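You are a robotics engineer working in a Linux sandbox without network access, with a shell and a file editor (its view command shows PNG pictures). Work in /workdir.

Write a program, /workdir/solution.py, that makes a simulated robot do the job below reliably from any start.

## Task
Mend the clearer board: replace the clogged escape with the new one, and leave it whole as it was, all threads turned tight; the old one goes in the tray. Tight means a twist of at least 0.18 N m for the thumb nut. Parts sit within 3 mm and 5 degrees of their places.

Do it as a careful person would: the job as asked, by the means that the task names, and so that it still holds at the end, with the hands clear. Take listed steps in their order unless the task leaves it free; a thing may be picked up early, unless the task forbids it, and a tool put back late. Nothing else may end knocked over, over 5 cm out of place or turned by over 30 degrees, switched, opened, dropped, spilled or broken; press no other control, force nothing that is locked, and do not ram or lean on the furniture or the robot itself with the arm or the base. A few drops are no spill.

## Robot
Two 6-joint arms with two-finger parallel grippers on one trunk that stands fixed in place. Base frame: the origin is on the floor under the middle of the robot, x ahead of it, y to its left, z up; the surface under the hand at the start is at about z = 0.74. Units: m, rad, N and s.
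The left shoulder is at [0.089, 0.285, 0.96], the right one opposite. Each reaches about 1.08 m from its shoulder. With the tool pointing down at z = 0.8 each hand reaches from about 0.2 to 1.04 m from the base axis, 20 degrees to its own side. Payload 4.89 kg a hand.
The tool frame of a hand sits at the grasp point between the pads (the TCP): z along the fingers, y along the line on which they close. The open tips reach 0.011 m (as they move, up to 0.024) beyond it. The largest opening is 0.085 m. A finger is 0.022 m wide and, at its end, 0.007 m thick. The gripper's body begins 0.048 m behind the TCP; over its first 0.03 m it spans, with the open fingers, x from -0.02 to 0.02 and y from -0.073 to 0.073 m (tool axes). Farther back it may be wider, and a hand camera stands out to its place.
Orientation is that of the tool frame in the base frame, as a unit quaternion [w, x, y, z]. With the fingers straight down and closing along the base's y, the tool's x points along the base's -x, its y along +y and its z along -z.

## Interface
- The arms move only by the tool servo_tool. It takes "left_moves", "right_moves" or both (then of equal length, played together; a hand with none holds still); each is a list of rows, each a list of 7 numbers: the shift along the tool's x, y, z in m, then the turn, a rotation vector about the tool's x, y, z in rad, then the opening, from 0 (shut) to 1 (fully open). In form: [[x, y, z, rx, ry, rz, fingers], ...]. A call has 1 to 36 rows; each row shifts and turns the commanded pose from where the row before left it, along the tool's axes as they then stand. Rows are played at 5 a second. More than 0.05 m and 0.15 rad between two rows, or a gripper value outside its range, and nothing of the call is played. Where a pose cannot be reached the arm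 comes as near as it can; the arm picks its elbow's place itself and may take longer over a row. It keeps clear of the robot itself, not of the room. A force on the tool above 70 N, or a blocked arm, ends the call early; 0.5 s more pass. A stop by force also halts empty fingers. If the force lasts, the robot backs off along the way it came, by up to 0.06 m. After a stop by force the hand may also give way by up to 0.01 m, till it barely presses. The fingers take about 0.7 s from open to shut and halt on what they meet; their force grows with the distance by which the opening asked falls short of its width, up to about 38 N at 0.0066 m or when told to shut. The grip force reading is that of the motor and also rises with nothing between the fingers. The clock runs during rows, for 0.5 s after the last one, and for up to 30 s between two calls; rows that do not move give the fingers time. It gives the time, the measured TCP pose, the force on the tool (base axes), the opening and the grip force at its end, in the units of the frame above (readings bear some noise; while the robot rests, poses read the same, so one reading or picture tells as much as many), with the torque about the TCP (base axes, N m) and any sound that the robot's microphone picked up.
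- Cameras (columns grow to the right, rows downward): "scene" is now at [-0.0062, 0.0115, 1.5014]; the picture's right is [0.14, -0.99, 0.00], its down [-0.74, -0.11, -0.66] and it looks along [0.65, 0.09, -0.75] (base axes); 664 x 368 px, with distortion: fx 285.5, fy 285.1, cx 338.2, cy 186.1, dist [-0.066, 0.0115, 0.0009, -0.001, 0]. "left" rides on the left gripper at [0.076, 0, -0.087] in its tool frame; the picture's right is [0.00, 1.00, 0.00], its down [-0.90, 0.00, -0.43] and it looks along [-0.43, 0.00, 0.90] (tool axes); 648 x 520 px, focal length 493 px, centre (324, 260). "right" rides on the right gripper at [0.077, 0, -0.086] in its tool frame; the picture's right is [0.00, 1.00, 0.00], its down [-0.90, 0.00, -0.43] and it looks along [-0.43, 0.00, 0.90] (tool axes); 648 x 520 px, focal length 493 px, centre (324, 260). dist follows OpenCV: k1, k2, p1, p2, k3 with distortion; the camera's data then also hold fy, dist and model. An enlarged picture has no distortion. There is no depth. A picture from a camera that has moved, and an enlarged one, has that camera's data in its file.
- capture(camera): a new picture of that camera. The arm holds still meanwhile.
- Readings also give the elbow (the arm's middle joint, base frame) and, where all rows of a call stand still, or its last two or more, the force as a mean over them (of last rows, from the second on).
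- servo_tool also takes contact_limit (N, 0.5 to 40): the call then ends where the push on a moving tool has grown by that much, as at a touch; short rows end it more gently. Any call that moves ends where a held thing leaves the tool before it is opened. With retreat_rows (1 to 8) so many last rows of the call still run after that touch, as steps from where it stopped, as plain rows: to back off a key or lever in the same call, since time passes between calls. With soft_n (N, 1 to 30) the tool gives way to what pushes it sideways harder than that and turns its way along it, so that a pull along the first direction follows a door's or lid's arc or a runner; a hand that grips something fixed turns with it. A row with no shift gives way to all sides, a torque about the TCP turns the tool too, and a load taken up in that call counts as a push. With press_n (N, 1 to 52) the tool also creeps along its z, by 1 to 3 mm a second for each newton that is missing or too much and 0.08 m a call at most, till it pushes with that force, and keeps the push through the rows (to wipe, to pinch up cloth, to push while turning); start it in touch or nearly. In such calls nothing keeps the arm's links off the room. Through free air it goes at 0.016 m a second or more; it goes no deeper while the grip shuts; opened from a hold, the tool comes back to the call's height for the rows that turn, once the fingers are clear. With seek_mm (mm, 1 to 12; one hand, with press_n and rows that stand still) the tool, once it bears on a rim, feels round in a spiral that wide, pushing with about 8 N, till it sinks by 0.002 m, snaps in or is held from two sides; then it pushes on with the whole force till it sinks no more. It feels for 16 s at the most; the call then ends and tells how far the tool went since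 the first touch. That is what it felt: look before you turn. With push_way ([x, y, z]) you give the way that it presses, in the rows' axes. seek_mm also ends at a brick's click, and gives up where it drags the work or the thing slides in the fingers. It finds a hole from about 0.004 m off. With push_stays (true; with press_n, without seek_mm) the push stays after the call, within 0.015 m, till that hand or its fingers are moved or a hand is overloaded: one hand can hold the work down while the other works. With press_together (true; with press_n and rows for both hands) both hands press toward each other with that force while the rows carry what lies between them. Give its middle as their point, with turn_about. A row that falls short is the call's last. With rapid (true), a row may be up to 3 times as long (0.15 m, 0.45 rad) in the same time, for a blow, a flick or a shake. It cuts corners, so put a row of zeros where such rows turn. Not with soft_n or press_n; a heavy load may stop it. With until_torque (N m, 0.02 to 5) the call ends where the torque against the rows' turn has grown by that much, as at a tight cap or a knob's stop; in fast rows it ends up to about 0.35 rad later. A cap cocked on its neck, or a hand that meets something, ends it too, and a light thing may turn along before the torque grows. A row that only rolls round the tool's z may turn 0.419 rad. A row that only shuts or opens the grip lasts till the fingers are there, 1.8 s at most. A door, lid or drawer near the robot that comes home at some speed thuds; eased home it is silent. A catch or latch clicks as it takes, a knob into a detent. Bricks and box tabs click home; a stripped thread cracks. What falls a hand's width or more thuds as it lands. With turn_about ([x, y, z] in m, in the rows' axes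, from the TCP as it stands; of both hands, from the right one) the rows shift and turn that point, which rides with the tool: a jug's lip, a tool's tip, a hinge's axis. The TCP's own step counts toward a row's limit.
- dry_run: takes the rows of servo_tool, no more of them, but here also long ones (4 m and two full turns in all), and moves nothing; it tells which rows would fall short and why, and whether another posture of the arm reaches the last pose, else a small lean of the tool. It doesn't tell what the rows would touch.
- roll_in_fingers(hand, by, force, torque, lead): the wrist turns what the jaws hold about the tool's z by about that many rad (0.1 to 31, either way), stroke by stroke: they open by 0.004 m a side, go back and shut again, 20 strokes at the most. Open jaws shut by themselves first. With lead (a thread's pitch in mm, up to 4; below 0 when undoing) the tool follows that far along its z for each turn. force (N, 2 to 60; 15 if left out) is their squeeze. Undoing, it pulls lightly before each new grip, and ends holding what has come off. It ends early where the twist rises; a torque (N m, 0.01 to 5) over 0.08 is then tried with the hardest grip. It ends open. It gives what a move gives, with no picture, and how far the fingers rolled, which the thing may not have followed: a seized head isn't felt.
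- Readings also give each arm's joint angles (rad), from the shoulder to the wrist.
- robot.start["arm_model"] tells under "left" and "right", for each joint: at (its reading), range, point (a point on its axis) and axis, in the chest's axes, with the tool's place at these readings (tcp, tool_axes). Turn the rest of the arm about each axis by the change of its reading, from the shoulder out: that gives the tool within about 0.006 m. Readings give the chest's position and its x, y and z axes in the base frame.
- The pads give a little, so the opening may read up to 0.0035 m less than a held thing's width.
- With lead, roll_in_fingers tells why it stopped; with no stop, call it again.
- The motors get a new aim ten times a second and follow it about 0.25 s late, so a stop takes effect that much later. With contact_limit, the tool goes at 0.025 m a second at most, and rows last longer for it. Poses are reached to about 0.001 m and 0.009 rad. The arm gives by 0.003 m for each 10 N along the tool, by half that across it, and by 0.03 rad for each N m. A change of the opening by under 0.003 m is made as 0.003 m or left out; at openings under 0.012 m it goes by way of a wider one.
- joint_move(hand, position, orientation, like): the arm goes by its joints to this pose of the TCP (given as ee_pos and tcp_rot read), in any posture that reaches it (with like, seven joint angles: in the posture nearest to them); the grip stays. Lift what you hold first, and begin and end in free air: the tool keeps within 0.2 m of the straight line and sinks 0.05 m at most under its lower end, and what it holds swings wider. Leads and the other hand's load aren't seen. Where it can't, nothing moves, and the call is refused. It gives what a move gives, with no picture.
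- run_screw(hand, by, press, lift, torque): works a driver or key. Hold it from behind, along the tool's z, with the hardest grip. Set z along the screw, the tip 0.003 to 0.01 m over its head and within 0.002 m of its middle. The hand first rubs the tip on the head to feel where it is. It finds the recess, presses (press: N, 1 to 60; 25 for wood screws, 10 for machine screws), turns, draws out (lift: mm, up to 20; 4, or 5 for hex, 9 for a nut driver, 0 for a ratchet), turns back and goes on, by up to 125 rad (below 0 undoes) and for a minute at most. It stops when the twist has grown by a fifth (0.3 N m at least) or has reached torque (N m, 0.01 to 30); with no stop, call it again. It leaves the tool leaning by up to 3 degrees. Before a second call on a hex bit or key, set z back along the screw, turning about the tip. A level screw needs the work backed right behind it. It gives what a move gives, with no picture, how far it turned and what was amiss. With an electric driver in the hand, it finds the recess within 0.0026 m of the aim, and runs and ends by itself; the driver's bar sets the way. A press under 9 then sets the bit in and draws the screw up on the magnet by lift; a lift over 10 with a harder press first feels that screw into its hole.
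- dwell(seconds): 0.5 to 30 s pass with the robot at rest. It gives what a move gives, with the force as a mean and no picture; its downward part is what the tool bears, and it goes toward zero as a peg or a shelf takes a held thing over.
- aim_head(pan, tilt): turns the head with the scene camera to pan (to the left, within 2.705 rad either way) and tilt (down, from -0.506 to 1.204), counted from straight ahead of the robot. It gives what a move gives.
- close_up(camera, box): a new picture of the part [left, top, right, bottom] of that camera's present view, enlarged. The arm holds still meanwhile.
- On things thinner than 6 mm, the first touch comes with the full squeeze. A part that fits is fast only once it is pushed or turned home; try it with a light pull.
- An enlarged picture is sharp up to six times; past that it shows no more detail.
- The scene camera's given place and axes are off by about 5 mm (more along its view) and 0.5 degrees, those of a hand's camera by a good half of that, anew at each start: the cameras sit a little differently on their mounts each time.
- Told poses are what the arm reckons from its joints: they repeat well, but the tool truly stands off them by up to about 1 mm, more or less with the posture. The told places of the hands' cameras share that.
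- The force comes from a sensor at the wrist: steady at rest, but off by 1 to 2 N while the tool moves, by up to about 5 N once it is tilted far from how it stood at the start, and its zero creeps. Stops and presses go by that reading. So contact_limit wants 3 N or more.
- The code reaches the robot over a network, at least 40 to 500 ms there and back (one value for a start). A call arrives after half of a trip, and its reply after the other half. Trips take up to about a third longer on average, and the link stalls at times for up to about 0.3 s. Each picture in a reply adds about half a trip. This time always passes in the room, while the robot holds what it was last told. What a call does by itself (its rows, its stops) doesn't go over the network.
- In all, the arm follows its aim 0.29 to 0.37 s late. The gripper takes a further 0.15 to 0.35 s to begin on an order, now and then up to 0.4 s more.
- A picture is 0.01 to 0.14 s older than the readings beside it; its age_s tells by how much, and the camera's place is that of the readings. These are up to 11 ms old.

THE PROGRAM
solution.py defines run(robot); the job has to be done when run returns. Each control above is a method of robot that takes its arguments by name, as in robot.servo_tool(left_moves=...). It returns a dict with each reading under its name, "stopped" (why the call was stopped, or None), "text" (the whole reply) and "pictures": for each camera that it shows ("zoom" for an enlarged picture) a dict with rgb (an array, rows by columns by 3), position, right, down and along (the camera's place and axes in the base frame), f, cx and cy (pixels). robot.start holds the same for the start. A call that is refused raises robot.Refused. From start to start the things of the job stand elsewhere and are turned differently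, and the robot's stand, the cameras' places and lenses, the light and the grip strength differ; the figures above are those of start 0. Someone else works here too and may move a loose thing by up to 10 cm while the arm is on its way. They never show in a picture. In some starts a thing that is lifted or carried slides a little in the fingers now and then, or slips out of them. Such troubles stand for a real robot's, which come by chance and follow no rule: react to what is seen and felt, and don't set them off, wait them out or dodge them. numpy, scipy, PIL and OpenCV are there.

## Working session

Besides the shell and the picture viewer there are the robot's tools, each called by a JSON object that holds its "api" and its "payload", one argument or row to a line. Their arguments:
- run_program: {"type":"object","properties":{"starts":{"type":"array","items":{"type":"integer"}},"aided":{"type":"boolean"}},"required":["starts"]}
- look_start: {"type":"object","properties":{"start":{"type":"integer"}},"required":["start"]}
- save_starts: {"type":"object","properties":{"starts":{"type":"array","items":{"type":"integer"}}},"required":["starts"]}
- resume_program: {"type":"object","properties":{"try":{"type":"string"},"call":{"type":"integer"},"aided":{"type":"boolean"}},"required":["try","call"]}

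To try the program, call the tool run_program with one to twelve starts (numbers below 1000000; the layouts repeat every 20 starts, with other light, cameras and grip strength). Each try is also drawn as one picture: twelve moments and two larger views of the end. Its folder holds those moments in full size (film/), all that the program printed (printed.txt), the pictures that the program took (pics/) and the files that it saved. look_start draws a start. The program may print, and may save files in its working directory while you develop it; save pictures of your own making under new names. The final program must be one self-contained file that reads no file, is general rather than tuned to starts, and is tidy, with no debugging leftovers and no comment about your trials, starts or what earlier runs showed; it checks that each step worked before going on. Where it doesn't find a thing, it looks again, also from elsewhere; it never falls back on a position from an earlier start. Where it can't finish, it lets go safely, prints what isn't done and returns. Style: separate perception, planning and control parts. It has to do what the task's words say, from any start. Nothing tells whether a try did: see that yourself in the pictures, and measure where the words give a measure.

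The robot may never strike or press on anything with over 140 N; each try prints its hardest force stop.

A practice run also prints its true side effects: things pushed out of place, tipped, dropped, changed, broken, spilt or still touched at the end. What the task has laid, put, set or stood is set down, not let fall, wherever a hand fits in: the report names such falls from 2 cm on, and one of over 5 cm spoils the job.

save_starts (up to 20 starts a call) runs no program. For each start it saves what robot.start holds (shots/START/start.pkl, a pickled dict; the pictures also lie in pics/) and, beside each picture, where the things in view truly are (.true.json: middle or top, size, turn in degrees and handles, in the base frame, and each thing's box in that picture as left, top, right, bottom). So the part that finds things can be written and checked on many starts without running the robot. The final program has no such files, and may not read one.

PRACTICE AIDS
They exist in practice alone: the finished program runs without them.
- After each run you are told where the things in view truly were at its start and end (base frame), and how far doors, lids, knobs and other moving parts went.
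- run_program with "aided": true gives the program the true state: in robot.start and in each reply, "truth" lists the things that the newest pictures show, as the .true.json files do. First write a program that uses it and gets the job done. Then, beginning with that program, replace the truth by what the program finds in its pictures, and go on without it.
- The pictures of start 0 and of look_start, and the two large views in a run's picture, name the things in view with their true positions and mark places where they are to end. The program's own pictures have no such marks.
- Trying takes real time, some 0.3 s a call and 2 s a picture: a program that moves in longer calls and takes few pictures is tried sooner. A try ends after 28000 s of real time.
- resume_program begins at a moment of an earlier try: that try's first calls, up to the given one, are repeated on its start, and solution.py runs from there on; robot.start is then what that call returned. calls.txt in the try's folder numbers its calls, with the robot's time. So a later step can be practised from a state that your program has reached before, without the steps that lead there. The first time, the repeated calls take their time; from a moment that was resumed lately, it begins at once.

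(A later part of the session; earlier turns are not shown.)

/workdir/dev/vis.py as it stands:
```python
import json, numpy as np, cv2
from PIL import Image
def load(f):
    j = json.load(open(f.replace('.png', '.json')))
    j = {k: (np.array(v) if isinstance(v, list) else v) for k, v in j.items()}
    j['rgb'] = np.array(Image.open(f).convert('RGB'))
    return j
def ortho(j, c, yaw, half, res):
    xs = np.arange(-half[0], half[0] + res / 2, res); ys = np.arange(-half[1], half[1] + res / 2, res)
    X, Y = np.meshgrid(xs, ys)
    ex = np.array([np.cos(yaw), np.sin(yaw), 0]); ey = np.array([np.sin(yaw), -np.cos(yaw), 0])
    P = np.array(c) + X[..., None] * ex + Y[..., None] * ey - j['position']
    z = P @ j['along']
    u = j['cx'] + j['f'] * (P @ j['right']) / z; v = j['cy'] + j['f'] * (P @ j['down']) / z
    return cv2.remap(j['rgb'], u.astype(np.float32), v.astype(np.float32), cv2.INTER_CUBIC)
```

```bash
cd /workdir && cat src/g_job.py; cat dev/wrap.py dev/build.sh dev/lib.py
```

```text
# ------------------------------------------------------------------- the job

ATTEMPTS = 6
TIGHT = 0.27        # N m; a margin over the 0.18 asked for


class Job:
    """The steps of the repair."""

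    def __init__(self, robot):
        self.head = Head(robot)
        self.left, self.right = Hand(robot, "left"), Hand(robot, "right")
        self.outer_frame = Thing("board", BOARD_EDGES, 0.6, FRAME_TOP)
        self.tray = Thing("tray", TRAY_EDGES, 0.55, TRAY_RIM)
        self.old, self.new = make_escape("clogged escape", 0.45), make_escape("new escape", 0.55)
        self.cover = make_cover()
        self.nuts = [make_nut("left nut", 0.06), make_nut("right nut", -0.06)]
        self.board = None

    def steps(self):
        return [("finding the things", self.survey),
                ("undoing the left nut", lambda: self.take_off_nut(0)),
                ("undoing the right nut", lambda: self.take_off_nut(1)),
                ("taking off the cover", self.take_off_cover),
                ("putting the clogged escape in the tray", self.scrap_old),
                ("fitting the new escape", lambda: self.fit(self.new, FLOOR)),
                ("fitting the cover", lambda: self.fit(self.cover, FLOOR + self.new.height)),
                ("tightening the left nut", lambda: self.fit_nut(0)),
                ("tightening the right nut", lambda: self.fit_nut(1))]

    @property
    def ahead(self):
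        """The heading across the board, away from the robot."""
        return yaw_of(self.board) - np.pi / 2

    def persist(self, hand, action):
        """Do something until it has worked, tidying up after each setback."""
        for _ in range(ATTEMPTS):
            try:
                self.free_hand(hand)
                return action()
            except Setback as setback:
                print("Setback:", setback)
        raise Unfinished("too many setbacks")

    # ---- finding

    def survey(self):
        for hand in (self.left, self.right):
            hand.travel(hand.home)
        for thing in (self.outer_frame, self.new, self.tray):
            thing.pose = self.head.search(thing)
            if thing.pose is None:
                raise Unfinished(f"the {thing.name} is nowhere to be seen")
        self.board = board_like(self.outer_frame.pose)
        self.persist(self.right, lambda: self.calibrate(self.right))
        self.right.travel(self.right.home)
        self.persist(self.left, lambda: self.calibrate(self.left))

    def calibrate(self, hand):
        """Learn how a hand's camera sits, from the perforations of the fixed cover."""
        self.cover.pose = levelled(self.board, COVER_TOP)
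        cover = self.locate(hand, self.cover, self.ahead, 0.15)
        self.board, sightings = board_like(cover), []
        for pose in calibration_poses(cover, self.ahead):
            hand.move(pose, exact=False)
            view = hand.look()
            dots = cover_dots(view, cover)
            if dots is not None:
                sightings.append((view, *dots))
        if len(sightings) < 6:
            raise Setback("the cover's perforations do not show")
        mount, cover, misfit = fit_mount(sightings, levelled(cover, COVER_TOP))
        if misfit > 1.0:
            raise Setback("the views of the cover disagree")
        hand.mount = mount
        hand.set_level(cover[2, 3] - COVER_TOP)
        self.board = board_like(cover)

    def likes_of(self, thing):
        """Where the things are that could be mistaken for this one."""
        return [other.pose for other in (self.old, self.new, *self.nuts)
                if other is not thing and other.edges is thing.edges and other.pose is not None]

    def locate(self, hand, thing, heading, height):
        """Bring the hand over a thing and tell its pose as seen from there."""
        others = self.likes_of(thing)
        for _ in range(4):
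            expected = thing.pose
            facing = heading
            if isinstance(thing, Part):
                facing = yaw_of(turned_for(thing, expected, heading) @ thing.grasp)
            hand.travel(viewpoint(expected, height, facing), exact=False)
            view = hand.look()
            pose = sight(view, thing, expected, 0.04, others=others)
            if pose is None and isinstance(thing, Part):
                pose = sight_askew(view, thing, expected, 0.04, others=others)
            if pose is None:
                thing.pose = self.search(hand, thing, others)
                continue
            thing.pose = pose
            if gap(pose, expected) < 0.025 and (not thing.edges.period or
                                                abs(wrap(yaw_of(pose) - yaw_of(expected), np.pi)) < 0.3):
                return pose
        raise Setback(f"the {thing.name} is not where it seemed to be")

    def search(self, hand, thing, others):
        """Look for a thing from higher up round its last place, then with the head."""
        last = thing.pose
        levels = [thing.top, thing.top + FLOOR - TABLE, thing.top + COVER_TOP - TABLE]
        for x, y in ((0, 0), (-0.1, 0), (0.1, 0), (0, 0.15), (0, -0.15)):
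            middle = frame(x, y) @ last
            hand.travel(viewpoint(middle, CRUISE - middle[2, 3], 0.0), exact=False)
            view = hand.look()
            for z in levels:
                pose = sight(view, thing, levelled(middle, z), 0.18, others=others)
                if pose is not None:
                    return pose
        hand.travel(hand.home)
        pose = self.head.search(thing, others)
        if pose is None:
            raise Unfinished(f"the {thing.name} is nowhere to be seen")
        return pose

    def find_stud(self, hand, expected):
        view = hand.look(expected[:3, 3], 0.016)
        for pose, support in find_outline(view, STUD_EDGES, expected, 0.009):
            if support > 0.75:
                return pose
        raise Setback("a stud is not where the board was last seen")

    def find_studs(self, hand, part, target, which=(0, 1)):
        """Measure the board anew by its studs, looking past the held part."""
        tool = levelled(target, OVER_STUDS + part.height) @ part.grasp
        studs = studs_of(self.board)
        for index in which:
            behind = (inv(frame(*tool[:3, 3], yaw_of(tool))) @ studs[index])[0, 3] + part.sight_line
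            hand.move(frame(*behind * np.array([np.cos(yaw_of(tool)), np.sin(yaw_of(tool))])) @ tool, pace=0.025)
            shift = self.find_stud(hand, studs[index])[:2, 3] - studs[index][:2, 3]
            for later in [index] if index == which[-1] and len(which) > 1 else (0, 1):
                studs[later] = frame(*shift) @ studs[later]
        if abs(gap(*studs) - STUD_SPAN) > 0.001:
            raise Setback("the studs were not seen at their true distance")
        self.board = board_from(*studs)

    def check_grasp(self, hand):
        """Measure how the held part sits in the fingers."""
        part = hand.load
        expected = hand.pose @ inv(part.grasp)
        view = hand.look()
        if part.edges.period:
            pose = sight_askew(view, part, expected, 0.015, 0.1)
        else:
            pose = sight(view, part, expected, 0.012)
        if pose is None:
            raise Setback(f"the {part.name} is not seen in the fingers")
        part.grasp = inv(pose) @ hand.pose

    # ---- handling

    def reach_round(self, hand, part, heading):
        """Put the open fingers round a part."""
        part.grasp = part.nominal
        hand.set_fingers(min(part.width + 0.03, hand.FULL) if hand.opening < part.width + 0.012 else hand.opening)
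        pose = turned_for(part, self.locate(hand, part, heading, part.grasp[2, 3] + 0.05), heading)
        hand.set_fingers(part.width + 0.014)
        hand.move(raised(pose @ part.grasp, 0.03))
        if hand.feel_to(pose @ part.grasp, pace=0.004) and hand.pose[2, 3] > (pose @ part.grasp)[2, 3] + 0.004:
            raise Setback(f"the fingers met something beside the {part.name}")
        part.pose = pose

    def pick(self, hand, part, heading):
        self.reach_round(hand, part, heading)
        hand.close_on(part)
        self.lift(hand)

    def lift(self, hand):
        part = hand.load
        pose = hand.pose @ inv(part.grasp)
        hand.rise((OVER_STUDS if on_board(self.board, pose) else OVER_RIMS) + part.height - pose[2, 3])
        self.check_grasp(hand)

    def carry(self, hand, target):
        """Bring the held part over a place."""
        part = hand.load
        for pose in loaded_route(self.board, part, hand.aim @ inv(part.grasp), target):
            hand.move(pose @ part.grasp, pace=0.025)
        self.check_grasp(hand)

    def lower(self, hand, target):
        """Lower the held part toward a pose until it bears. Tells how far above it that was."""
        part = hand.load
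        goal = target @ part.grasp
        hand.move(raised(goal, hand.aim[2, 3] - goal[2, 3]))
        hand.feel_to(raised(goal, -0.006), pace=0.0015)
        return hand.pose[2, 3] - goal[2, 3]

    def release(self, hand):
        part = hand.load
        part.pose = hand.pose @ inv(part.grasp)
        hand.let_go()
        hand.rise(0.03)

    def lay_aside(self, hand):
        """Set the held part down at its place of rest on the board's floor."""
        part = hand.load
        heading = self.ahead - hand.sign * np.pi / 2 if part.edges is ESCAPE_EDGES else self.ahead
        target = turned_for(part, self.board @ part.rest, heading)
        self.carry(hand, target)
        self.lower(hand, target)
        self.release(hand)

    def free_hand(self, hand):
        """After a setback: set down what is still held and get the fingers clear."""
        part = hand.load
        if part is not None:
            pose = hand.pose @ inv(part.grasp)
            hand.rise(max(0.0, OVER_STUDS + part.height - pose[2, 3]))
            target = turned_for(part, self.board @ part.rest, hand.heading)
            for pose in loaded_route(self.board, part, hand.aim @ inv(part.grasp), target):
                hand.move(pose @ part.grasp, pace=0.025)
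            self.lower(hand, target)
            self.release(hand)

    # ---- taking apart

    def take_off_nut(self, index):
        hand, nut = self.left, self.nuts[index]
        nut.pose = levelled(studs_of(self.board)[index], COVER_TOP + nut.height)

        def attempt():
            self.reach_round(hand, nut, self.ahead)
            if gap(nut.pose, studs_of(self.board)[index]) < 0.008:
                self.unscrew(hand, nut)
            else:
                hand.close_on(nut)
            self.lift(hand)
            self.lay_aside(hand)

        self.persist(hand, attempt)

    def unscrew(self, hand, nut):
        """Undo a nut stroke by stroke, until it comes away."""
        for _ in range(14):
            hand.roll(-hand.SWING - hand.wound)
            hand.close_on(nut)
            hand.roll(hand.SWING - hand.wound, LEAD)
            if not self.held_by_thread(hand):
                return
            hand.let_go()
        raise Unfinished(f"the {nut.name} does not come off")

    def held_by_thread(self, hand):
        """Pull lightly at the held nut; if it is fast, come back."""
        start, slack = hand.aim, self.slack(hand)
        for _ in range(2):
            hand.play([np.array([0, 0, -0.0025, 0, 0, 0])] + [np.zeros(6)] * 3)
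            if hand.lift < slack - 3.0:
                hand.play([step_of(inv(hand.aim) @ start)])
                return True
        return False

    def slack(self, hand):
        return self.zero

    def take_off_cover(self):
        hand = self.left
        self.cover.pose = levelled(self.board, COVER_TOP)

        def attempt():
            self.reach_round(hand, self.cover, self.ahead)
            if gap(self.cover.pose, self.board) < 0.01:
                self.board = board_like(self.cover.pose)
            hand.close_on(self.cover)
            self.lift(hand)
            self.lay_aside(hand)

        self.persist(hand, attempt)
        hand.travel(hand.home)

    def scrap_old(self):
        hand, old = self.right, self.old
        old.pose = levelled(self.board, FLOOR + old.height)

        def attempt():
            hand.set_fingers(hand.FULL)
            heading = wrap(yaw_of(self.tray.pose), np.pi) + np.pi / 2
            self.locate(hand, self.tray, heading, 0.18)
            self.pick(hand, old, self.ahead + np.pi / 2)
            target = turned_for(old, levelled(self.tray.pose, TRAY_FLOOR + old.height), np.pi / 4)
            self.carry(hand, target)
            if abs(self.lower(hand, target)) > 0.0025:
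                raise Setback("the tray's floor was not felt")
            self.release(hand)

        self.persist(hand, attempt)
        hand.travel(hand.home)

    # ---- putting together

    def fit(self, part, underside):
        """Slide the new escape or the cover down over both studs."""
        hand = self.left
        lengthwise = part is self.new

        def seat():
            heading = self.ahead - np.pi / 2 if lengthwise else self.ahead
            return turned_for(part, levelled(self.board, underside + part.height), heading)

        def attempt():
            self.pick(hand, part, -np.pi / 4 if lengthwise else self.ahead)
            self.carry(hand, seat())
            for _ in range(3):
                self.find_studs(hand, part, seat())
                self.check_grasp(hand)
                if abs(self.lower(hand, seat())) < 0.002:
                    break
                self.lift(hand)
            else:
                raise Setback(f"the {part.name} does not slide over the studs")
            self.release(hand)
            if gap(self.locate(hand, part, hand.heading, 0.08), self.board) > 0.003:
                raise Setback(f"the {part.name} does not sit in its place")

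        self.persist(hand, attempt)

    def fit_nut(self, index):
        hand, nut = self.left, self.nuts[index]

        def over_stud():
            pose = raised(studs_of(self.board)[index], nut.height)
            return turned_for(nut, pose, min(hand.SWING - 0.15 - hand.bearing, 2.9))

        def attempt():
            self.pick(hand, nut, self.ahead)
            self.carry(hand, over_stud())
            for _ in range(3):
                self.find_studs(hand, nut, over_stud(), [index])
                self.check_grasp(hand)
                self.lower(hand, over_stud())
                hand.roll(-hand.SWING - hand.wound, pace=0.3, press_n=4)
                if self.held_by_thread(hand):
                    break
                self.lift(hand)
            else:
                raise Setback(f"the {nut.name} does not take the thread")

        self.persist(hand, attempt)
        self.run_down(hand, nut)
        self.tighten(hand, nut)
        self.release(hand)

    def run_down(self, hand, nut):
        """Turn a started nut until it bears on the cover, keeping some of the wrist's turn in hand."""
        for _ in range(16):
            hand.let_go()
            hand.play([np.array([0, 0, hand.aim[2, 3] - (COVER_TOP + nut.height + 0.0145), 0, 0, 0])])
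            hand.roll(hand.SWING - hand.wound)
            self.idle_twist = hand.twist
            hand.close_on(nut)
            while hand.wound > -1.2:
                hand.roll(-1.3 - hand.wound, LEAD, pace=0.3, until_torque=0.1)
                if hand.twist - self.idle_twist > 0.07:
                    return
        raise Unfinished(f"the {nut.name} does not come down on the cover")

    def tighten(self, hand, nut):
        hand.close_on(nut, 0.0)
        while hand.twist - self.idle_twist < TIGHT:
            if hand.wound < -hand.SWING:
                raise Unfinished(f"the {nut.name} does not get tight")
            hand.roll(-0.08)
            hand.rest()

    def finish(self):
        for hand in (self.left, self.right):
            hand.travel(hand.home)


def run(robot):
    job = Job(robot)
    job.zero = job.left.lift
    steps = job.steps()
    try:
        while steps:
            print(steps[0][0])
            steps[0][1]()
            steps.pop(0)
    except (Unfinished, Setback, robot.Refused) as trouble:
        print(f"Stopped, as {trouble}. Not done: {', '.join(name for name, _ in steps)}.")
    job.finish()


# ---- development logging
import pickle, sys, traceback, builtins
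np.set_printoptions(precision=2, suppress=True, linewidth=200)
_LOG = []; _TXT = []; _N = [0]
def dbg(*a): _TXT.append(f'[{_N[0]}] ' + ' '.join(str(x) for x in a))
def print(*a): dbg('>>>', *a); builtins.print(f'[{_N[0]}]', *a)
def _p(T): return None if T is None else '(%.1f %.1f %.1f | %.1f tilt %.1f)' % (*T[:3, 3] * 1e3, np.degrees(yaw_of(T)), np.degrees(tilt_of(T)))
class _Spy:
    def __init__(self, robot): self._r = robot; self.start = robot.start; self.Refused = robot.Refused
    def __getattr__(self, name):
        def call(**kw):
            r = getattr(self._r, name)(**kw); _N[0] += 1
            _LOG.append((_N[0], name, kw, {k: v for k, v in r.items() if k != 'pictures'}))
            h = 'left' if 'left_moves' in kw else 'right' if 'right_moves' in kw else None
            if h:
                rows = np.array(kw[h + '_moves'])
                extra = [l for l in r['text'].split('\n') if not l.startswith(('left', 'right', 'chest', 'head', 'time_s', 'stopped in'))]
                dbg('  ', h[0], 't%.0f' % r['time_s'], len(rows), 'rows', {k: v for k, v in kw.items() if 'moves' not in k} or '', np.array(r[h + '_ee_pos']) * 1e3, 'j7', r[h + '_joint angles'][-1], 'F', r[h + '_ft_force'], 'Tz', r[h + '_ft_torque'][2], 'w', r[h + '_grip_width'], r[h + '_grasp_force'], (r['stopped'] or '')[:120], extra or '')
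            elif 'truth' in r and name != 'aim_head':
                dbg('  ', name, kw.get('camera'), [(t['name'][:5], t['centre'], t['yaw'], t.get('tilt')) for t in r['truth'] if 'centre' in t and t['name'][:4] not in ('leaf', 'clay')])
            return r
        return call
_fo = find_outline
_names = {id(v): k for k, v in list(globals().items()) if isinstance(v, Outline)}
def find_outline(view, outline, plane, reach, *a, **k):
    r = _fo(view, outline, plane, reach, *a, **k)
    _LOG.append((_N[0], 'find', dict(pose=view.pose, outline=_names[id(outline)], plane=plane, reach=reach, a=a, k=k), r))
    dbg('  find', _names[id(outline)], _p(plane), [round(float(q), 2) for _, q in r], _p(r[0][0]) if r else None)
    return r
_fd = fit_dots
def fit_dots(view, guess, *a):
    r = _fd(view, guess, *a); dbg('  dots', _p(r)); return r
_fm = fit_mount
def fit_mount(s, c):
    r = _fm(s, c); dbg('mount', len(s), step_of(r[0]) * 1e3, _p(r[1]), 'rms %.2f' % r[2]); return r
def _trace(cls, name, after):
    f = getattr(cls, name)
    def g(self, *a, **k):
        r = f(self, *a, **k); dbg(name, after(self, r, *a)); return r
    setattr(cls, name, g)
_trace(Job, 'check_grasp', lambda s, r, h, *a: (h.load.name, step_of(inv(h.load.grasp) @ h.load.nominal) * [1e3, 1e3, 1e3, 57.3, 57.3, 57.3]))
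_trace(Job, 'lower', lambda s, r, h, *a: (h.load.name, round(float(r) * 1e3, 1)))
_trace(Job, 'find_studs', lambda s, r, *a: _p(s.board))
_run = run
def run(robot):
    try: _run(_Spy(robot))
    except Exception: builtins.print(traceback.format_exc()[-700:]); dbg(traceback.format_exc())
    open('dbg.txt', 'w').write('\n'.join(_TXT)); pickle.dump(_LOG, open('log.pkl', 'wb'))
#!/bin/sh
cd /workdir; cat src/[a-y]_*.py > solution.py; [ "$1" = final ] || cat dev/wrap.py >> solution.py; python3 -c "exec(open('solution.py').read())" && wc -l solution.py
import sys, glob, json, time
sys.path.insert(0,'/workdir/dev')
from vis import load
from PIL import Image, ImageDraw
for f in sorted(glob.glob('/workdir/src/[a-y]_*.py')): exec(compile(open(f).read(), f, 'exec'))
np.set_printoptions(precision=4, suppress=True, linewidth=170)
def truths(s):
    T={}
    for f in glob.glob(f'/workdir/shots/{s%20}/pics/*.true.json'):
        for t in json.load(open(f))['things']:
            if 'centre' in t: T.setdefault(t['name'],t)
    return T
def draw(view, fits, up=1, crop=None, text=''):
    im=cv2.resize(view.rgb.astype(np.uint8),None,fx=up,fy=up,interpolation=cv2.INTER_CUBIC)
    for o,p in fits:
        for u,v in (view.project(apply(p,o.points))+.5)*up-.5:
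            if abs(u)<1e4 and abs(v)<1e4: cv2.circle(im,(int(round(u*16)),int(round(v*16))),12,(255,0,0),-1,cv2.LINE_AA,4)
    cv2.putText(im,text,(4,14),0,0.5,(0,255,255),1)
    return im
def sheet(ims, cols=3, w=530, out='/workdir/pics/m.png'):
    h=max(int(w*i.shape[0]/i.shape[1]) for i in ims); M=np.zeros((h*((len(ims)+cols-1)//cols),w*cols,3),np.uint8)
    for k,i in enumerate(ims):
        i=cv2.resize(i,(w,int(w*i.shape[0]/i.shape[1])),interpolation=cv2.INTER_AREA); M[k//cols*h:k//cols*h+i.shape[0],k%cols*w:k%cols*w+w]=i
    Image.fromarray(M).save(out)
import pickle
def replay(run, outline=None):
    """yield (n, view, plane, reach, result, truth) for the finds of a run"""
    L=pickle.load(open(f'/workdir/runs/{run}/log.pkl','rb')); calls={e[0]:e for e in L if e[1]!='find'}
    F=pics(run)
    for n,name,kw,r in L:
        if name=='find' and (outline is None or kw['outline']==outline):
            v=View(load(F[n])); v.pose=kw['pose']; v.file=F[n]
            yield n,v,kw,r,calls[n][3].get('truth')
def pics(run):
    L=pickle.load(open(f'/workdir/runs/{run}/log.pkl','rb'))
    fs=sorted([f for f in glob.glob(f'/workdir/runs/{run}/pics/*.png') if not f.split('/')[-1].startswith('000')],key=lambda f:int(f.split('/')[-1].split('_')[0]))
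    ns=[e[0] for e in L if e[1] in('capture','close_up')]
    assert len(ns)==len(fs),(len(ns),len(fs))
    return dict(zip(ns,fs))
```

```bash
cd /workdir && ls runs | tail -20; ls runs/013_start0; ls runs/013_start0/film; cut -c1-220 runs/013_start0/dbg.txt | sed -n 1,140p
```

```text
002_start0
003_start0
004_start0
005_start0
006_start0
007_start0
008_start0
009_start0
010_start0
011_start0
012_start12
012_start14
012_start17
012_start3
013_start0
013_start14
013_start3
calls.txt
dbg.txt
film
film.png
log.pkl
pics
printed.txt
solution.py
00_0s.png
01_19s.png
02_38s.png
03_63s.png
04_88s.png
05_106s.png
06_134s.png
07_160s.png
08_204s.png
09_254s.png
10_299s.png
11_361s.png
[0] >>> finding the things
[1]    l t3 10 rows  [ 499.6  599.7 1049.9] j7 -0.672 F [0.2, -0.2, -0.6] Tz 0.0 w 0.0853 0.1  
[2]    r t7 17 rows  [ 499.9 -599.7 1049.5] j7 -0.674 F [0.2, -0.4, 0.4] Tz 0.0 w 0.0853 0.0  
[4]    capture scene [('clear', [0.672, 0.137, 0.761], -74.0, 0), ('new e', [0.768, 0.486, 0.748], 28.0, 0), ('perfo', [0.672, 0.137, 0.778], -74.0, 0), ('thumb', [0.659, 0.185, 0.78], -74.0, 0), ('thumb', [0.685, 0.089,
[4]   find BOARD_EDGES (600.0 0.0 764.0 | -0.0 tilt 0.0) [0.99, 0.99, 0.87, 0.79, 0.63, 0.62] (673.8 136.5 764.0 | -74.5 tilt 0.0)
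[5]    close_up scene [('clear', [0.672, 0.137, 0.761], -74.0, 0), ('new e', [0.768, 0.486, 0.748], 28.0, 0), ('perfo', [0.672, 0.137, 0.778], -74.0, 0), ('thumb', [0.659, 0.185, 0.78], -74.0, 0), ('thumb', [0.685, 0.089
[5]   find BOARD_EDGES (673.8 136.5 764.0 | -74.5 tilt 0.0) [1.0, 0.84, 0.82, 0.81] (674.0 136.7 764.0 | -74.6 tilt 0.0)
[7]    capture scene [('clear', [0.672, 0.137, 0.761], -74.0, 0), ('new e', [0.768, 0.486, 0.748], 28.0, 0), ('perfo', [0.672, 0.137, 0.778], -74.0, 0), ('thumb', [0.659, 0.185, 0.78], -74.0, 0), ('thumb', [0.685, 0.089,
[7]   find ESCAPE_EDGES (600.0 0.0 756.0 | -0.0 tilt 0.0) [0.66, 0.65, 0.63, 0.62, 0.6, 0.59] (772.7 484.2 756.0 | 27.9 tilt 0.0)
[8]    close_up scene [('clear', [0.672, 0.137, 0.761], -74.0, 0), ('new e', [0.768, 0.486, 0.748], 28.0, 0), ('perfo', [0.672, 0.137, 0.778], -74.0, 0), ('thumb', [0.659, 0.185, 0.78], -74.0, 0), ('thumb', [0.685, 0.089
[8]   find ESCAPE_EDGES (772.7 484.2 756.0 | 27.9 tilt 0.0) [0.99, 0.99, 0.44, 0.39] (771.9 486.7 756.0 | 28.5 tilt 0.0)
[10]    capture scene [('clear', [0.672, 0.137, 0.761], -74.0, 0), ('new e', [0.768, 0.486, 0.748], 28.0, 0), ('perfo', [0.672, 0.137, 0.778], -74.0, 0), ('thumb', [0.659, 0.185, 0.78], -74.0, 0), ('thumb', [0.685, 0.089
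[10]   find TRAY_EDGES (600.0 0.0 772.0 | -0.0 tilt 0.0) [0.58, 0.55, 0.38, 0.33, 0.31, 0.31] (711.1 -26.8 772.0 | 15.6 tilt 0.0)
[11]    close_up scene [('clear', [0.672, 0.137, 0.761], -74.0, 0), ('new e', [0.768, 0.486, 0.748], 28.0, 0), ('perfo', [0.672, 0.137, 0.778], -74.0, 0), ('thumb', [0.659, 0.185, 0.78], -74.0, 0), ('thumb', [0.685, 0.08
[11]   find TRAY_EDGES (711.1 -26.8 772.0 | 15.6 tilt 0.0) [0.55, 0.5, 0.41, 0.35] (686.5 -13.4 772.0 | 15.6 tilt 0.0)
[12]    close_up scene [('clear', [0.672, 0.137, 0.761], -74.0, 0), ('new e', [0.768, 0.486, 0.748], 28.0, 0), ('perfo', [0.672, 0.137, 0.778], -74.0, 0), ('thumb', [0.659, 0.185, 0.78], -74.0, 0), ('thumb', [0.685, 0.08
[12]   find TRAY_EDGES (714.0 56.9 772.0 | -74.7 tilt 0.0) [0.52, 0.45, 0.34, 0.34] (716.1 51.9 772.0 | -74.6 tilt 0.0)
[13]    close_up scene [('clear', [0.672, 0.137, 0.761], -74.0, 0), ('new e', [0.768, 0.486, 0.748], 28.0, 0), ('perfo', [0.672, 0.137, 0.778], -74.0, 0), ('thumb', [0.659, 0.185, 0.78], -74.0, 0), ('thumb', [0.685, 0.08
[13]   find TRAY_EDGES (313.7 -318.8 772.0 | -37.3 tilt 0.0) [0.34, 0.31, 0.28, 0.23] (311.6 -320.2 772.0 | -39.3 tilt 0.0)
[15]    capture scene [('clear', [0.672, 0.137, 0.761], -74.0, 0), ('new e', [0.768, 0.486, 0.748], 28.0, 0), ('perfo', [0.672, 0.137, 0.778], -74.0, 0), ('thumb', [0.659, 0.185, 0.78], -74.0, 0), ('thumb', [0.685, 0.089
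[15]   find TRAY_EDGES (600.0 0.0 772.0 | -0.0 tilt 0.0) [0.75, 0.56, 0.53, 0.34, 0.34, 0.3] (834.9 -269.5 772.0 | -20.8 tilt 0.0)
[16]    close_up scene [('clear', [0.672, 0.137, 0.761], -74.0, 0), ('new e', [0.768, 0.486, 0.748], 28.0, 0), ('perfo', [0.672, 0.137, 0.778], -74.0, 0), ('thumb', [0.659, 0.185, 0.78], -74.0, 0), ('thumb', [0.685, 0.08
[16]   find TRAY_EDGES (834.9 -269.5 772.0 | -20.8 tilt 0.0) [0.61, 0.58, 0.55, 0.39] (830.1 -266.3 772.0 | -20.3 tilt 0.0)
[17]    r t38 24 rows  [665.6 134.7 921.9] j7 0.311 F [1.1, -0.5, 0.0] Tz 0.01 w 0.0853 0.1  
[18]    capture right [('clear', [0.672, 0.137, 0.761], -74.0, 0), ('new e', [0.768, 0.486, 0.748], 28.0, 0), ('perfo', [0.672, 0.137, 0.778], -74.0, 0), ('thumb', [0.659, 0.185, 0.78], -74.0, 0), ('thumb', [0.685, 0.089
[18]   dots (668.1 137.4 772.0 | 105.4 tilt 0.0)
[19]    r t40 3 rows  [652.3 195.5 921.5] j7 0.38 F [0.4, -0.2, 0.1] Tz 0.0 w 0.0853 0.0  
[20]    capture right [('clear', [0.672, 0.137, 0.761], -74.0, 0), ('new e', [0.768, 0.486, 0.748], 28.0, 0), ('perfo', [0.672, 0.137, 0.778], -74.0, 0), ('thumb', [0.659, 0.185, 0.78], -74.0, 0), ('thumb', [0.685, 0.089
[21]    r t42 4 rows  [684.1  79.6 922.5] j7 0.239 F [0.0, 0.2, -0.1] Tz 0.0 w 0.0853 0.1  
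[22]    capture right [('clear', [0.672, 0.137, 0.761], -74.0, 0), ('new e', [0.768, 0.486, 0.748], 28.0, 0), ('perfo', [0.672, 0.137, 0.778], -74.0, 0), ('thumb', [0.659, 0.185, 0.78], -74.0, 0), ('thumb', [0.685, 0.089
[23]    r t46 10 rows  [668.5 137.4 851.8] j7 -0.89 F [0.1, -0.1, 0.9] Tz 0.01 w 0.0853 0.1  
[24]    capture right [('clear', [0.672, 0.137, 0.761], -74.0, 0), ('new e', [0.768, 0.486, 0.748], 28.0, 0), ('perfo', [0.672, 0.137, 0.778], -74.0, 0), ('thumb', [0.659, 0.185, 0.78], -74.0, 0), ('thumb', [0.685, 0.089
[25]    r t51 19 rows  [668.8 137.4 852.3] j7 1.51 F [-0.5, 0.3, -0.1] Tz 0.0 w 0.0853 0.0  
[26]    capture right [('clear', [0.672, 0.137, 0.761], -74.0, 0), ('new e', [0.768, 0.486, 0.748], 28.0, 0), ('perfo', [0.672, 0.137, 0.778], -74.0, 0), ('thumb', [0.659, 0.185, 0.78], -74.0, 0), ('thumb', [0.685, 0.089
[27]    r t55 13 rows  [675.5 111.5 846.6] j7 0.188 F [-1.3, 0.6, -1.0] Tz -0.07 w 0.0853 0.0  
[28]    capture right [('clear', [0.672, 0.137, 0.761], -74.0, 0), ('new e', [0.768, 0.486, 0.748], 28.0, 0), ('perfo', [0.672, 0.137, 0.778], -74.0, 0), ('thumb', [0.659, 0.185, 0.78], -74.0, 0), ('thumb', [0.685, 0.089
[29]    r t58 6 rows  [660.8 163.8 847.3] j7 0.459 F [1.7, -1.2, 0.8] Tz -0.03 w 0.0853 0.1  
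[30]    capture right [('clear', [0.672, 0.137, 0.761], -74.0, 0), ('new e', [0.768, 0.486, 0.748], 28.0, 0), ('perfo', [0.672, 0.137, 0.778], -74.0, 0), ('thumb', [0.659, 0.185, 0.78], -74.0, 0), ('thumb', [0.685, 0.089
[31]    r t60 5 rows  [642.3 130.3 847.4] j7 0.333 F [-0.6, 0.7, 0.1] Tz 0.02 w 0.0853 0.1  
[32]    capture right [('clear', [0.672, 0.137, 0.761], -74.0, 0), ('new e', [0.768, 0.486, 0.748], 28.0, 0), ('perfo', [0.672, 0.137, 0.778], -74.0, 0), ('thumb', [0.659, 0.185, 0.78], -74.0, 0), ('thumb', [0.685, 0.089
[33]    r t63 4 rows  [687.3 143.1 831.5] j7 0.3 F [-0.4, 0.5, 0.0] Tz 0.01 w 0.0853 0.0  
[34]    capture right [('clear', [0.672, 0.137, 0.761], -74.0, 0), ('new e', [0.768, 0.486, 0.748], 28.0, 0), ('perfo', [0.672, 0.137, 0.778], -74.0, 0), ('thumb', [0.659, 0.185, 0.78], -74.0, 0), ('thumb', [0.685, 0.089
[34] mount 8 [-2.28  4.31 -5.23 -0.77 -5.6  -4.63] (672.7 134.9 772.1 | 105.6 tilt 0.0) rms 0.26
[35]    r t70 27 rows  [ 499.8 -600.1 1051.4] j7 -0.674 F [0.1, 0.3, -0.2] Tz 0.0 w 0.0853 0.0  
[36]    l t74 19 rows  [663.4 132.5 921.6] j7 0.515 F [0.1, 0.5, 0.1] Tz 0.0 w 0.0853 0.1  
[37]    capture left [('clear', [0.672, 0.137, 0.761], -74.0, 0), ('new e', [0.768, 0.486, 0.748], 28.0, 0), ('perfo', [0.672, 0.137, 0.778], -74.0, 0), ('thumb', [0.659, 0.185, 0.78], -74.0, 0), ('thumb', [0.685, 0.089,
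[37]   dots (671.3 138.1 772.0 | 105.6 tilt 0.0)
[38]    l t76 3 rows  [655.4 195.6 922.4] j7 0.421 F [-0.4, -0.2, -1.0] Tz 0.0 w 0.0853 0.0  
[39]    capture left [('clear', [0.672, 0.137, 0.761], -74.0, 0), ('new e', [0.768, 0.486, 0.748], 28.0, 0), ('perfo', [0.672, 0.137, 0.778], -74.0, 0), ('thumb', [0.659, 0.185, 0.78], -74.0, 0), ('thumb', [0.685, 0.089,
[40]    l t79 4 rows  [687.2  79.7 922.2] j7 0.579 F [0.2, 0.4, -0.6] Tz 0.0 w 0.0853 0.0  
[41]    capture left [('clear', [0.672, 0.137, 0.761], -74.0, 0), ('new e', [0.768, 0.486, 0.748], 28.0, 0), ('perfo', [0.672, 0.137, 0.778], -74.0, 0), ('thumb', [0.659, 0.185, 0.78], -74.0, 0), ('thumb', [0.685, 0.089,
[42]    l t82 10 rows  [671.4 138.2 852.2] j7 1.702 F [0.4, 0.3, -0.6] Tz 0.01 w 0.0853 0.0  
[43]    capture left [('clear', [0.672, 0.137, 0.761], -74.0, 0), ('new e', [0.768, 0.486, 0.748], 28.0, 0), ('perfo', [0.672, 0.137, 0.778], -74.0, 0), ('thumb', [0.659, 0.185, 0.78], -74.0, 0), ('thumb', [0.685, 0.089,
[44]    l t88 19 rows  [671.3 138.  851.8] j7 -0.698 F [-0.3, 0.0, -1.0] Tz 0.0 w 0.0853 0.1  
[45]    capture left [('clear', [0.672, 0.137, 0.761], -74.0, 0), ('new e', [0.768, 0.486, 0.748], 28.0, 0), ('perfo', [0.672, 0.137, 0.778], -74.0, 0), ('thumb', [0.659, 0.185, 0.78], -74.0, 0), ('thumb', [0.685, 0.089,
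[46]    l t92 13 rows  [678.5 111.6 847.3] j7 0.668 F [-0.1, -0.6, -0.9] Tz 0.0 w 0.0853 0.0  
[47]    capture left [('clear', [0.672, 0.137, 0.761], -74.0, 0), ('new e', [0.768, 0.486, 0.748], 28.0, 0), ('perfo', [0.672, 0.137, 0.778], -74.0, 0), ('thumb', [0.659, 0.185, 0.78], -74.0, 0), ('thumb', [0.685, 0.089,
[48]    l t95 7 rows  [663.9 164.  847.1] j7 0.365 F [0.5, 1.2, -0.5] Tz -0.03 w 0.0853 0.0  
[49]    capture left [('clear', [0.672, 0.137, 0.761], -74.0, 0), ('new e', [0.768, 0.486, 0.748], 28.0, 0), ('perfo', [0.672, 0.137, 0.778], -74.0, 0), ('thumb', [0.659, 0.185, 0.78], -74.0, 0), ('thumb', [0.685, 0.089,
[50]    l t97 5 rows  [645.6 130.9 846.7] j7 0.567 F [0.7, 0.9, -0.4] Tz -0.04 w 0.0853 0.0  
[51]    capture left [('clear', [0.672, 0.137, 0.761], -74.0, 0), ('new e', [0.768, 0.486, 0.748], 28.0, 0), ('perfo', [0.672, 0.137, 0.778], -74.0, 0), ('thumb', [0.659, 0.185, 0.78], -74.0, 0), ('thumb', [0.685, 0.089,
[52]    l t99 4 rows  [691.3 143.4 831.9] j7 0.489 F [-0.1, 0.6, -0.4] Tz 0.0 w 0.0853 0.1  
[53]    capture left [('clear', [0.672, 0.137, 0.761], -74.0, 0), ('new e', [0.768, 0.486, 0.748], 28.0, 0), ('perfo', [0.672, 0.137, 0.778], -74.0, 0), ('thumb', [0.659, 0.185, 0.78], -74.0, 0), ('thumb', [0.685, 0.089,
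[53] mount 8 [-0.9   1.56  4.82  0.49 -4.85  0.99] (673.6 136.7 772.8 | 105.5 tilt 0.0) rms 0.33
[53] >>> undoing the left nut
[54]    l t102 7 rows  [681.7 190.8 849.5] j7 0.422 F [-0.4, -0.1, -0.1] Tz -0.01 w 0.0853 0.0  
[55]    capture left [('clear', [0.672, 0.137, 0.761], -74.0, 0), ('new e', [0.768, 0.486, 0.748], 28.0, 0), ('perfo', [0.672, 0.137, 0.778], -74.0, 0), ('thumb', [0.659, 0.185, 0.78], -74.0, 0), ('thumb', [0.685, 0.089,
[55]   find NUT_EDGES (660.2 184.9 787.0 | 105.5 tilt 0.0) [0.64, 0.6, 0.6, 0.42] (660.4 184.8 787.0 | 105.5 tilt 0.0)
[56]    l t105 1 rows  [681.8 190.8 849.5] j7 0.422 F [0.0, -0.3, -0.5] Tz -0.01 w 0.04 0.0  
[57]    l t106 2 rows  [660.5 184.7 829.4] j7 0.436 F [0.5, 0.0, -0.4] Tz -0.01 w 0.04 0.1  
[58]    l t109 9 rows {'contact_limit': 4.0} [660.9 184.8 800.2] j7 0.436 F [0.4, -0.1, -0.3] Tz 0.01 w 0.04 0.0  
[59]    l t112 9 rows  [661.1 184.6 800.4] j7 -2.854 F [0.5, 0.2, -0.4] Tz 0.01 w 0.04 0.1  
[60]    l t114 1 rows  [661.2 184.9 800.6] j7 -2.854 F [1.0, -0.2, -0.4] Tz -0.07 w 0.0256 29.1  
[61]    l t118 14 rows  [661.5 185.3 801.7] j7 2.85 F [3.2, 0.3, -0.8] Tz -0.03 w 0.0256 29.6  
[62]    l t120 4 rows  [660.6 184.8 802.5] j7 2.848 F [0.2, 0.6, -5.1] Tz -0.01 w 0.0256 29.3  
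[63]    l t121 1 rows  [660.6 185.1 801.5] j7 2.847 F [-0.4, 1.2, -0.5] Tz -0.03 w 0.0256 29.2  
[64]    l t122 1 rows  [660.7 185.  801.5] j7 2.847 F [0.3, 0.8, -0.7] Tz -0.01 w 0.0376 0.1  
[65]    l t126 14 rows  [660.8 184.8 801.7] j7 -2.845 F [-0.2, 0.0, -0.6] Tz 0.01 w 0.0376 0.1  
[66]    l t128 1 rows  [660.8 185.2 801.8] j7 -2.843 F [-0.5, 0.2, -0.1] Tz 0.01 w 0.0256 33.6  
[67]    l t132 14 rows  [661.4 185.2 802.6] j7 2.847 F [2.4, -0.1, -1.0] Tz -0.02 w 0.0256 33.3  
[68]    l t133 4 rows  [660.8 185.1 803.4] j7 2.843 F [-0.1, 0.2, -7.5] Tz -0.01 w 0.0256 33.1  
[69]    l t134 1 rows  [660.8 185.  802.7] j7 2.843 F [-1.1, 0.3, -2.2] Tz -0.01 w 0.0256 33.0  
[70]    l t136 1 rows  [660.9 185.1 802.8] j7 2.841 F [0.1, 0.3, 0.2] Tz 0.01 w 0.0376 0.0  
[71]    l t140 14 rows  [660.9 184.7 802.9] j7 -2.845 F [0.2, 0.5, -0.2] Tz 0.01 w 0.0376 0.0  
[72]    l t142 1 rows  [661.  185.1 802.9] j7 -2.843 F [0.4, 0.3, 0.0] Tz 0.0 w 0.026 36.8  
[73]    l t146 14 rows  [660.7 185.2 803.7] j7 2.85 F [1.4, 1.5, -2.6] Tz -0.02 w 0.026 37.3  
[74]    l t148 4 rows  [660.6 185.1 804.7] j7 2.85 F [0.3, 0.1, -6.1] Tz -0.01 w 0.026 36.6  
[75]    l t149 1 rows  [660.6 185.  803.8] j7 2.848 F [-0.5, 0.0, -3.0] Tz -0.02 w 0.026 37.1  
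[76]    l t150 1 rows  [660.4 184.8 805.1] j7 2.848 F [0.3, 0.2, -0.6] Tz 0.0 w 0.038 0.1  
[77]    l t154 14 rows  [660.3 184.5 804.8] j7 -2.854 F [0.3, 0.4, -0.7] Tz 0.01 w 0.038 0.0  
[78]    l t156 1 rows  [660.4 184.9 805. ] j7 -2.852 F [0.3, 0.4, -0.4] Tz 0.01 w 0.026 37.1  
[79]    l t160 14 rows  [661.3 184.7 805.7] j7 2.852 F [2.6, -1.5, -0.7] Tz -0.02 w 0.026 37.3  
[80]    l t162 4 rows  [660.4 184.8 806.6] j7 2.85 F [0.1, 0.0, -6.5] Tz 0.05 w 0.026 36.5  
[81]    l t163 1 rows  [660.8 184.9 805.7] j7 2.848 F [-0.2, 0.6, -1.8] Tz 0.02 w 0.026 36.7  
[82]    l t165 1 rows  [660.8 184.8 805.7] j7 2.857 F [0.3, 0.2, -0.7] Tz 0.01 w 0.038 0.1  
[83]    l t168 14 rows  [660.7 184.9 805.7] j7 -2.855 F [0.6, -0.4, -0.5] Tz 0.02 w 0.038 0.0  
[84]    l t171 1 rows  [660.7 185.2 805.9] j7 -2.854 F [0.4, -0.2, -0.4] Tz 0.02 w 0.026 29.9  
[85]    l t174 14 rows  [661.1 184.4 806.9] j7 2.854 F [2.7, -1.2, -0.7] Tz -0.03 w 0.026 30.0  
[86]    l t176 4 rows  [660.7 184.9 807.7] j7 2.852 F [-0.2, 0.9, -6.8] Tz 0.04 w 0.026 29.7  
[87]    l t177 1 rows  [660.8 184.8 806.7] j7 2.85 F [-0.5, 0.0, -2.3] Tz 0.02 w 0.026 29.3  
[88]    l t179 1 rows  [660.8 184.8 806.8] j7 2.85 F [0.2, -0.3, -0.4] Tz 0.01 w 0.038 0.0  
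[89]    l t183 14 rows  [660.5 184.5 807.6] j7 -2.855 F [0.4, -0.1, 0.1] Tz 0.01 w 0.038 0.1  
[90]    l t185 1 rows  [660.6 184.8 807.5] j7 -2.854 F [0.3, 0.2, 0.0] Tz 0.01 w 0.0256 29.7  
[91]    l t188 14 rows  [660.6 184.7 808.4] j7 2.848 F [0.0, 0.4, -0.3] Tz -0.02 w 0.0256 29.0  
[92]    l t190 4 rows  [660.6 184.6 809.1] j7 2.848 F [-0.3, 0.8, -6.7] Tz 0.03 w 0.0256 29.8  
[93]    l t191 1 rows  [660.7 184.8 808.5] j7 2.848 F [-0.7, 0.4, -2.9] Tz 0.0 w 0.0256 28.9  
[94]    l t193 1 rows  [660.7 184.8 808.5] j7 2.848 F [0.0, 0.0, -0.3] Tz -0.01 w 0.0376 0.1  
[95]    l t197 14 rows  [660.6 184.6 808.3] j7 -2.847 F [0.2, -0.1, -0.7] Tz 0.01 w 0.0376 0.0  
[96]    l t198 1 rows  [660.7 184.8 808.5] j7 -2.848 F [0.0, 0.3, -0.4] Tz 0.01 w 0.0252 29.2  
[97]    l t202 14 rows  [660.5 184.7 809.7] j7 2.854 F [-0.1, 0.3, -0.2] Tz 0.02 w 0.0252 29.5  
[98]    l t204 4 rows  [660.7 184.6 812.3] j7 2.854 F [-0.1, 0.0, -1.0] Tz 0.01 w 0.0252 29.8  
[99]    l t206 4 rows  [660.7 184.7 815.1] j7 2.854 F [-0.2, 0.2, -1.0] Tz 0.0 w 0.0252 29.3  
[100]    l t207 2 rows  [660.4 184.6 818.7] j7 2.854 F [0.2, 0.4, -1.8] Tz 0.0 w 0.0252 29.6  
[101]    capture left [('clear', [0.674, 0.137, 0.761], -74.0, 0), ('new e', [0.768, 0.486, 0.748], 28.0, 0), ('perfo', [0.674, 0.137, 0.778], -74.0, 0), ('thumb', [0.66, 0.185, 0.795], 50.0, 0), ('thumb', [0.688, 0.088,
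[101]   find NUT_EDGES (660.4 184.6 805.9 | 154.1 tilt 0.2) [0.61, 0.58, 0.39, 0.28] (663.9 183.9 805.9 | 154.1 tilt 0.2)
[101] check_grasp ('left nut', array([ 3.51, -0.9 ,  0.  , -0.  ,  0.  ,  0.  ]))
[102]    l t209 2 rows  [660.5 184.6 818.7] j7 2.854 F [0.1, 0.2, -1.7] Tz 0.01 w 0.0252 29.3  
[103]    l t214 19 rows  [720.6 212.8 818.7] j7 0.375 F [0.0, 0.4, -1.2] Tz 0.0 w 0.0252 29.6  
[104]    capture left [('clear', [0.674, 0.137, 0.761], -74.0, 0), ('new e', [0.768, 0.486, 0.748], 28.0, 0), ('perfo', [0.674, 0.137, 0.778], -74.0, 0), ('thumb', [0.721, 0.213, 0.795], -89.0, 0), ('thumb', [0.688, 0.08
[104]   find NUT_EDGES (717.4 211.1 805.9 | 15.2 tilt 0.2) [0.4, 0.39, 0.31, 0.31] (721.3 211.1 805.9 | 15.2 tilt 0.2)
[104] >>> Setback: the left nut is not seen in the fingers
[105]    l t216 2 rows  [720.6 212.8 818.8] j7 0.377 F [-0.1, 0.4, -1.2] Tz 0.01 w 0.0252 29.8  
[106]    l t217 2 rows  [720.6 212.8 818.8] j7 0.377 F [0.0, 0.0, -1.2] Tz 0.01 w 0.0252 29.4  
[107]    l t219 2 rows  [720.6 212.8 818.8] j7 0.377 F [0.1, 0.4, -1.3] Tz 0.0 w 0.0252 29.5  
[108]    l t220 2 rows  [720.6 212.9 818.7] j7 0.374 F [0.1, 0.2, -1.3] Tz 0.01 w 0.0252 29.7  
[109]    l t226 30 rows {'contact_limit': 4.0} [720.9 212.8 785.2] j7 0.374 F [0.0, -0.1, 0.7] Tz 0.02 w 0.0252 29.1 stopped in row 25 (left hand): the force on the tool changed by as much as was asked; the commanded pos
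[109] lower ('left nut', 3.4)
[110]    l t227 1 rows  [720.9 212.8 785.2] j7 0.374 F [0.0, 0.1, 0.5] Tz 0.01 w 0.0372 0.0  
[111]    l t229 5 rows  [721.  212.7 815.1] j7 0.374 F [0.4, 0.4, -0.8] Tz 0.01 w 0.0372 0.2  
[112]    l t232 6 rows  [739.8 217.3 835.5] j7 0.375 F [0.7, -0.6, -0.2] Tz 0.03 w 0.0372 0.1  
[113]    capture left [('clear', [0.674, 0.137, 0.761], -74.0, 0), ('new e', [0.768, 0.486, 0.748], 28.0, 0), ('perfo', [0.674, 0.137, 0.778], -74.0, 0), ('thumb', [0.721, 0.213, 0.762], -89.0, 0), ('thumb', [0.688, 0.08
[113]   find NUT_EDGES (717.8 211.0 772.4 | 15.2 tilt 0.3) [0.74, 0.61, 0.44, 0.39] (721.1 212.5 772.4 | 15.2 tilt 0.3)
[114]    l t234 1 rows  [739.8 217.3 835.5] j7 0.375 F [0.7, -0.5, -0.3] Tz 0.02 w 0.0404 0.0  
[115]    l t235 2 rows  [720.6 212.9 814.9] j7 0.382 F [-0.3, 0.0, -0.6] Tz 0.02 w 0.0404 0.2  
[116]    l t238 9 rows {'contact_limit': 4.0} [720.7 212.9 785.2] j7 0.382 F [0.2, 0.2, 0.1] Tz 0.02 w 0.0404 0.0  
[117]    l t240 1 rows  [720.7 212.9 785.3] j7 0.386 F [0.3, 0.1, -0.3] Tz 0.02 w 0.0252 29.1  
[118]    l t242 5 rows  [720.4 213.  819. ] j7 0.386 F [0.2, 0.1, -0.9] Tz 0.01 w 0.0252 29.9  
[119]    capture left [('clear', [0.674, 0.137, 0.761], -74.0, 0), ('new e', [0.768, 0.486, 0.748], 28.0, 0), ('perfo', [0.674, 0.137, 0.778], -74.0, 0), ('thumb', [0.721, 0.213, 0.795], -89.0, 0), ('thumb', [0.688, 0.08
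[119]   find NUT_EDGES (720.4 213.0 806.2 | 15.7 tilt 0.2) [0.44, 0.44, 0.43, 0.31] (720.2 212.4 806.2 | 15.7 tilt 0.2)
[119] >>> Setback: the left nut is not seen in the fingers
```

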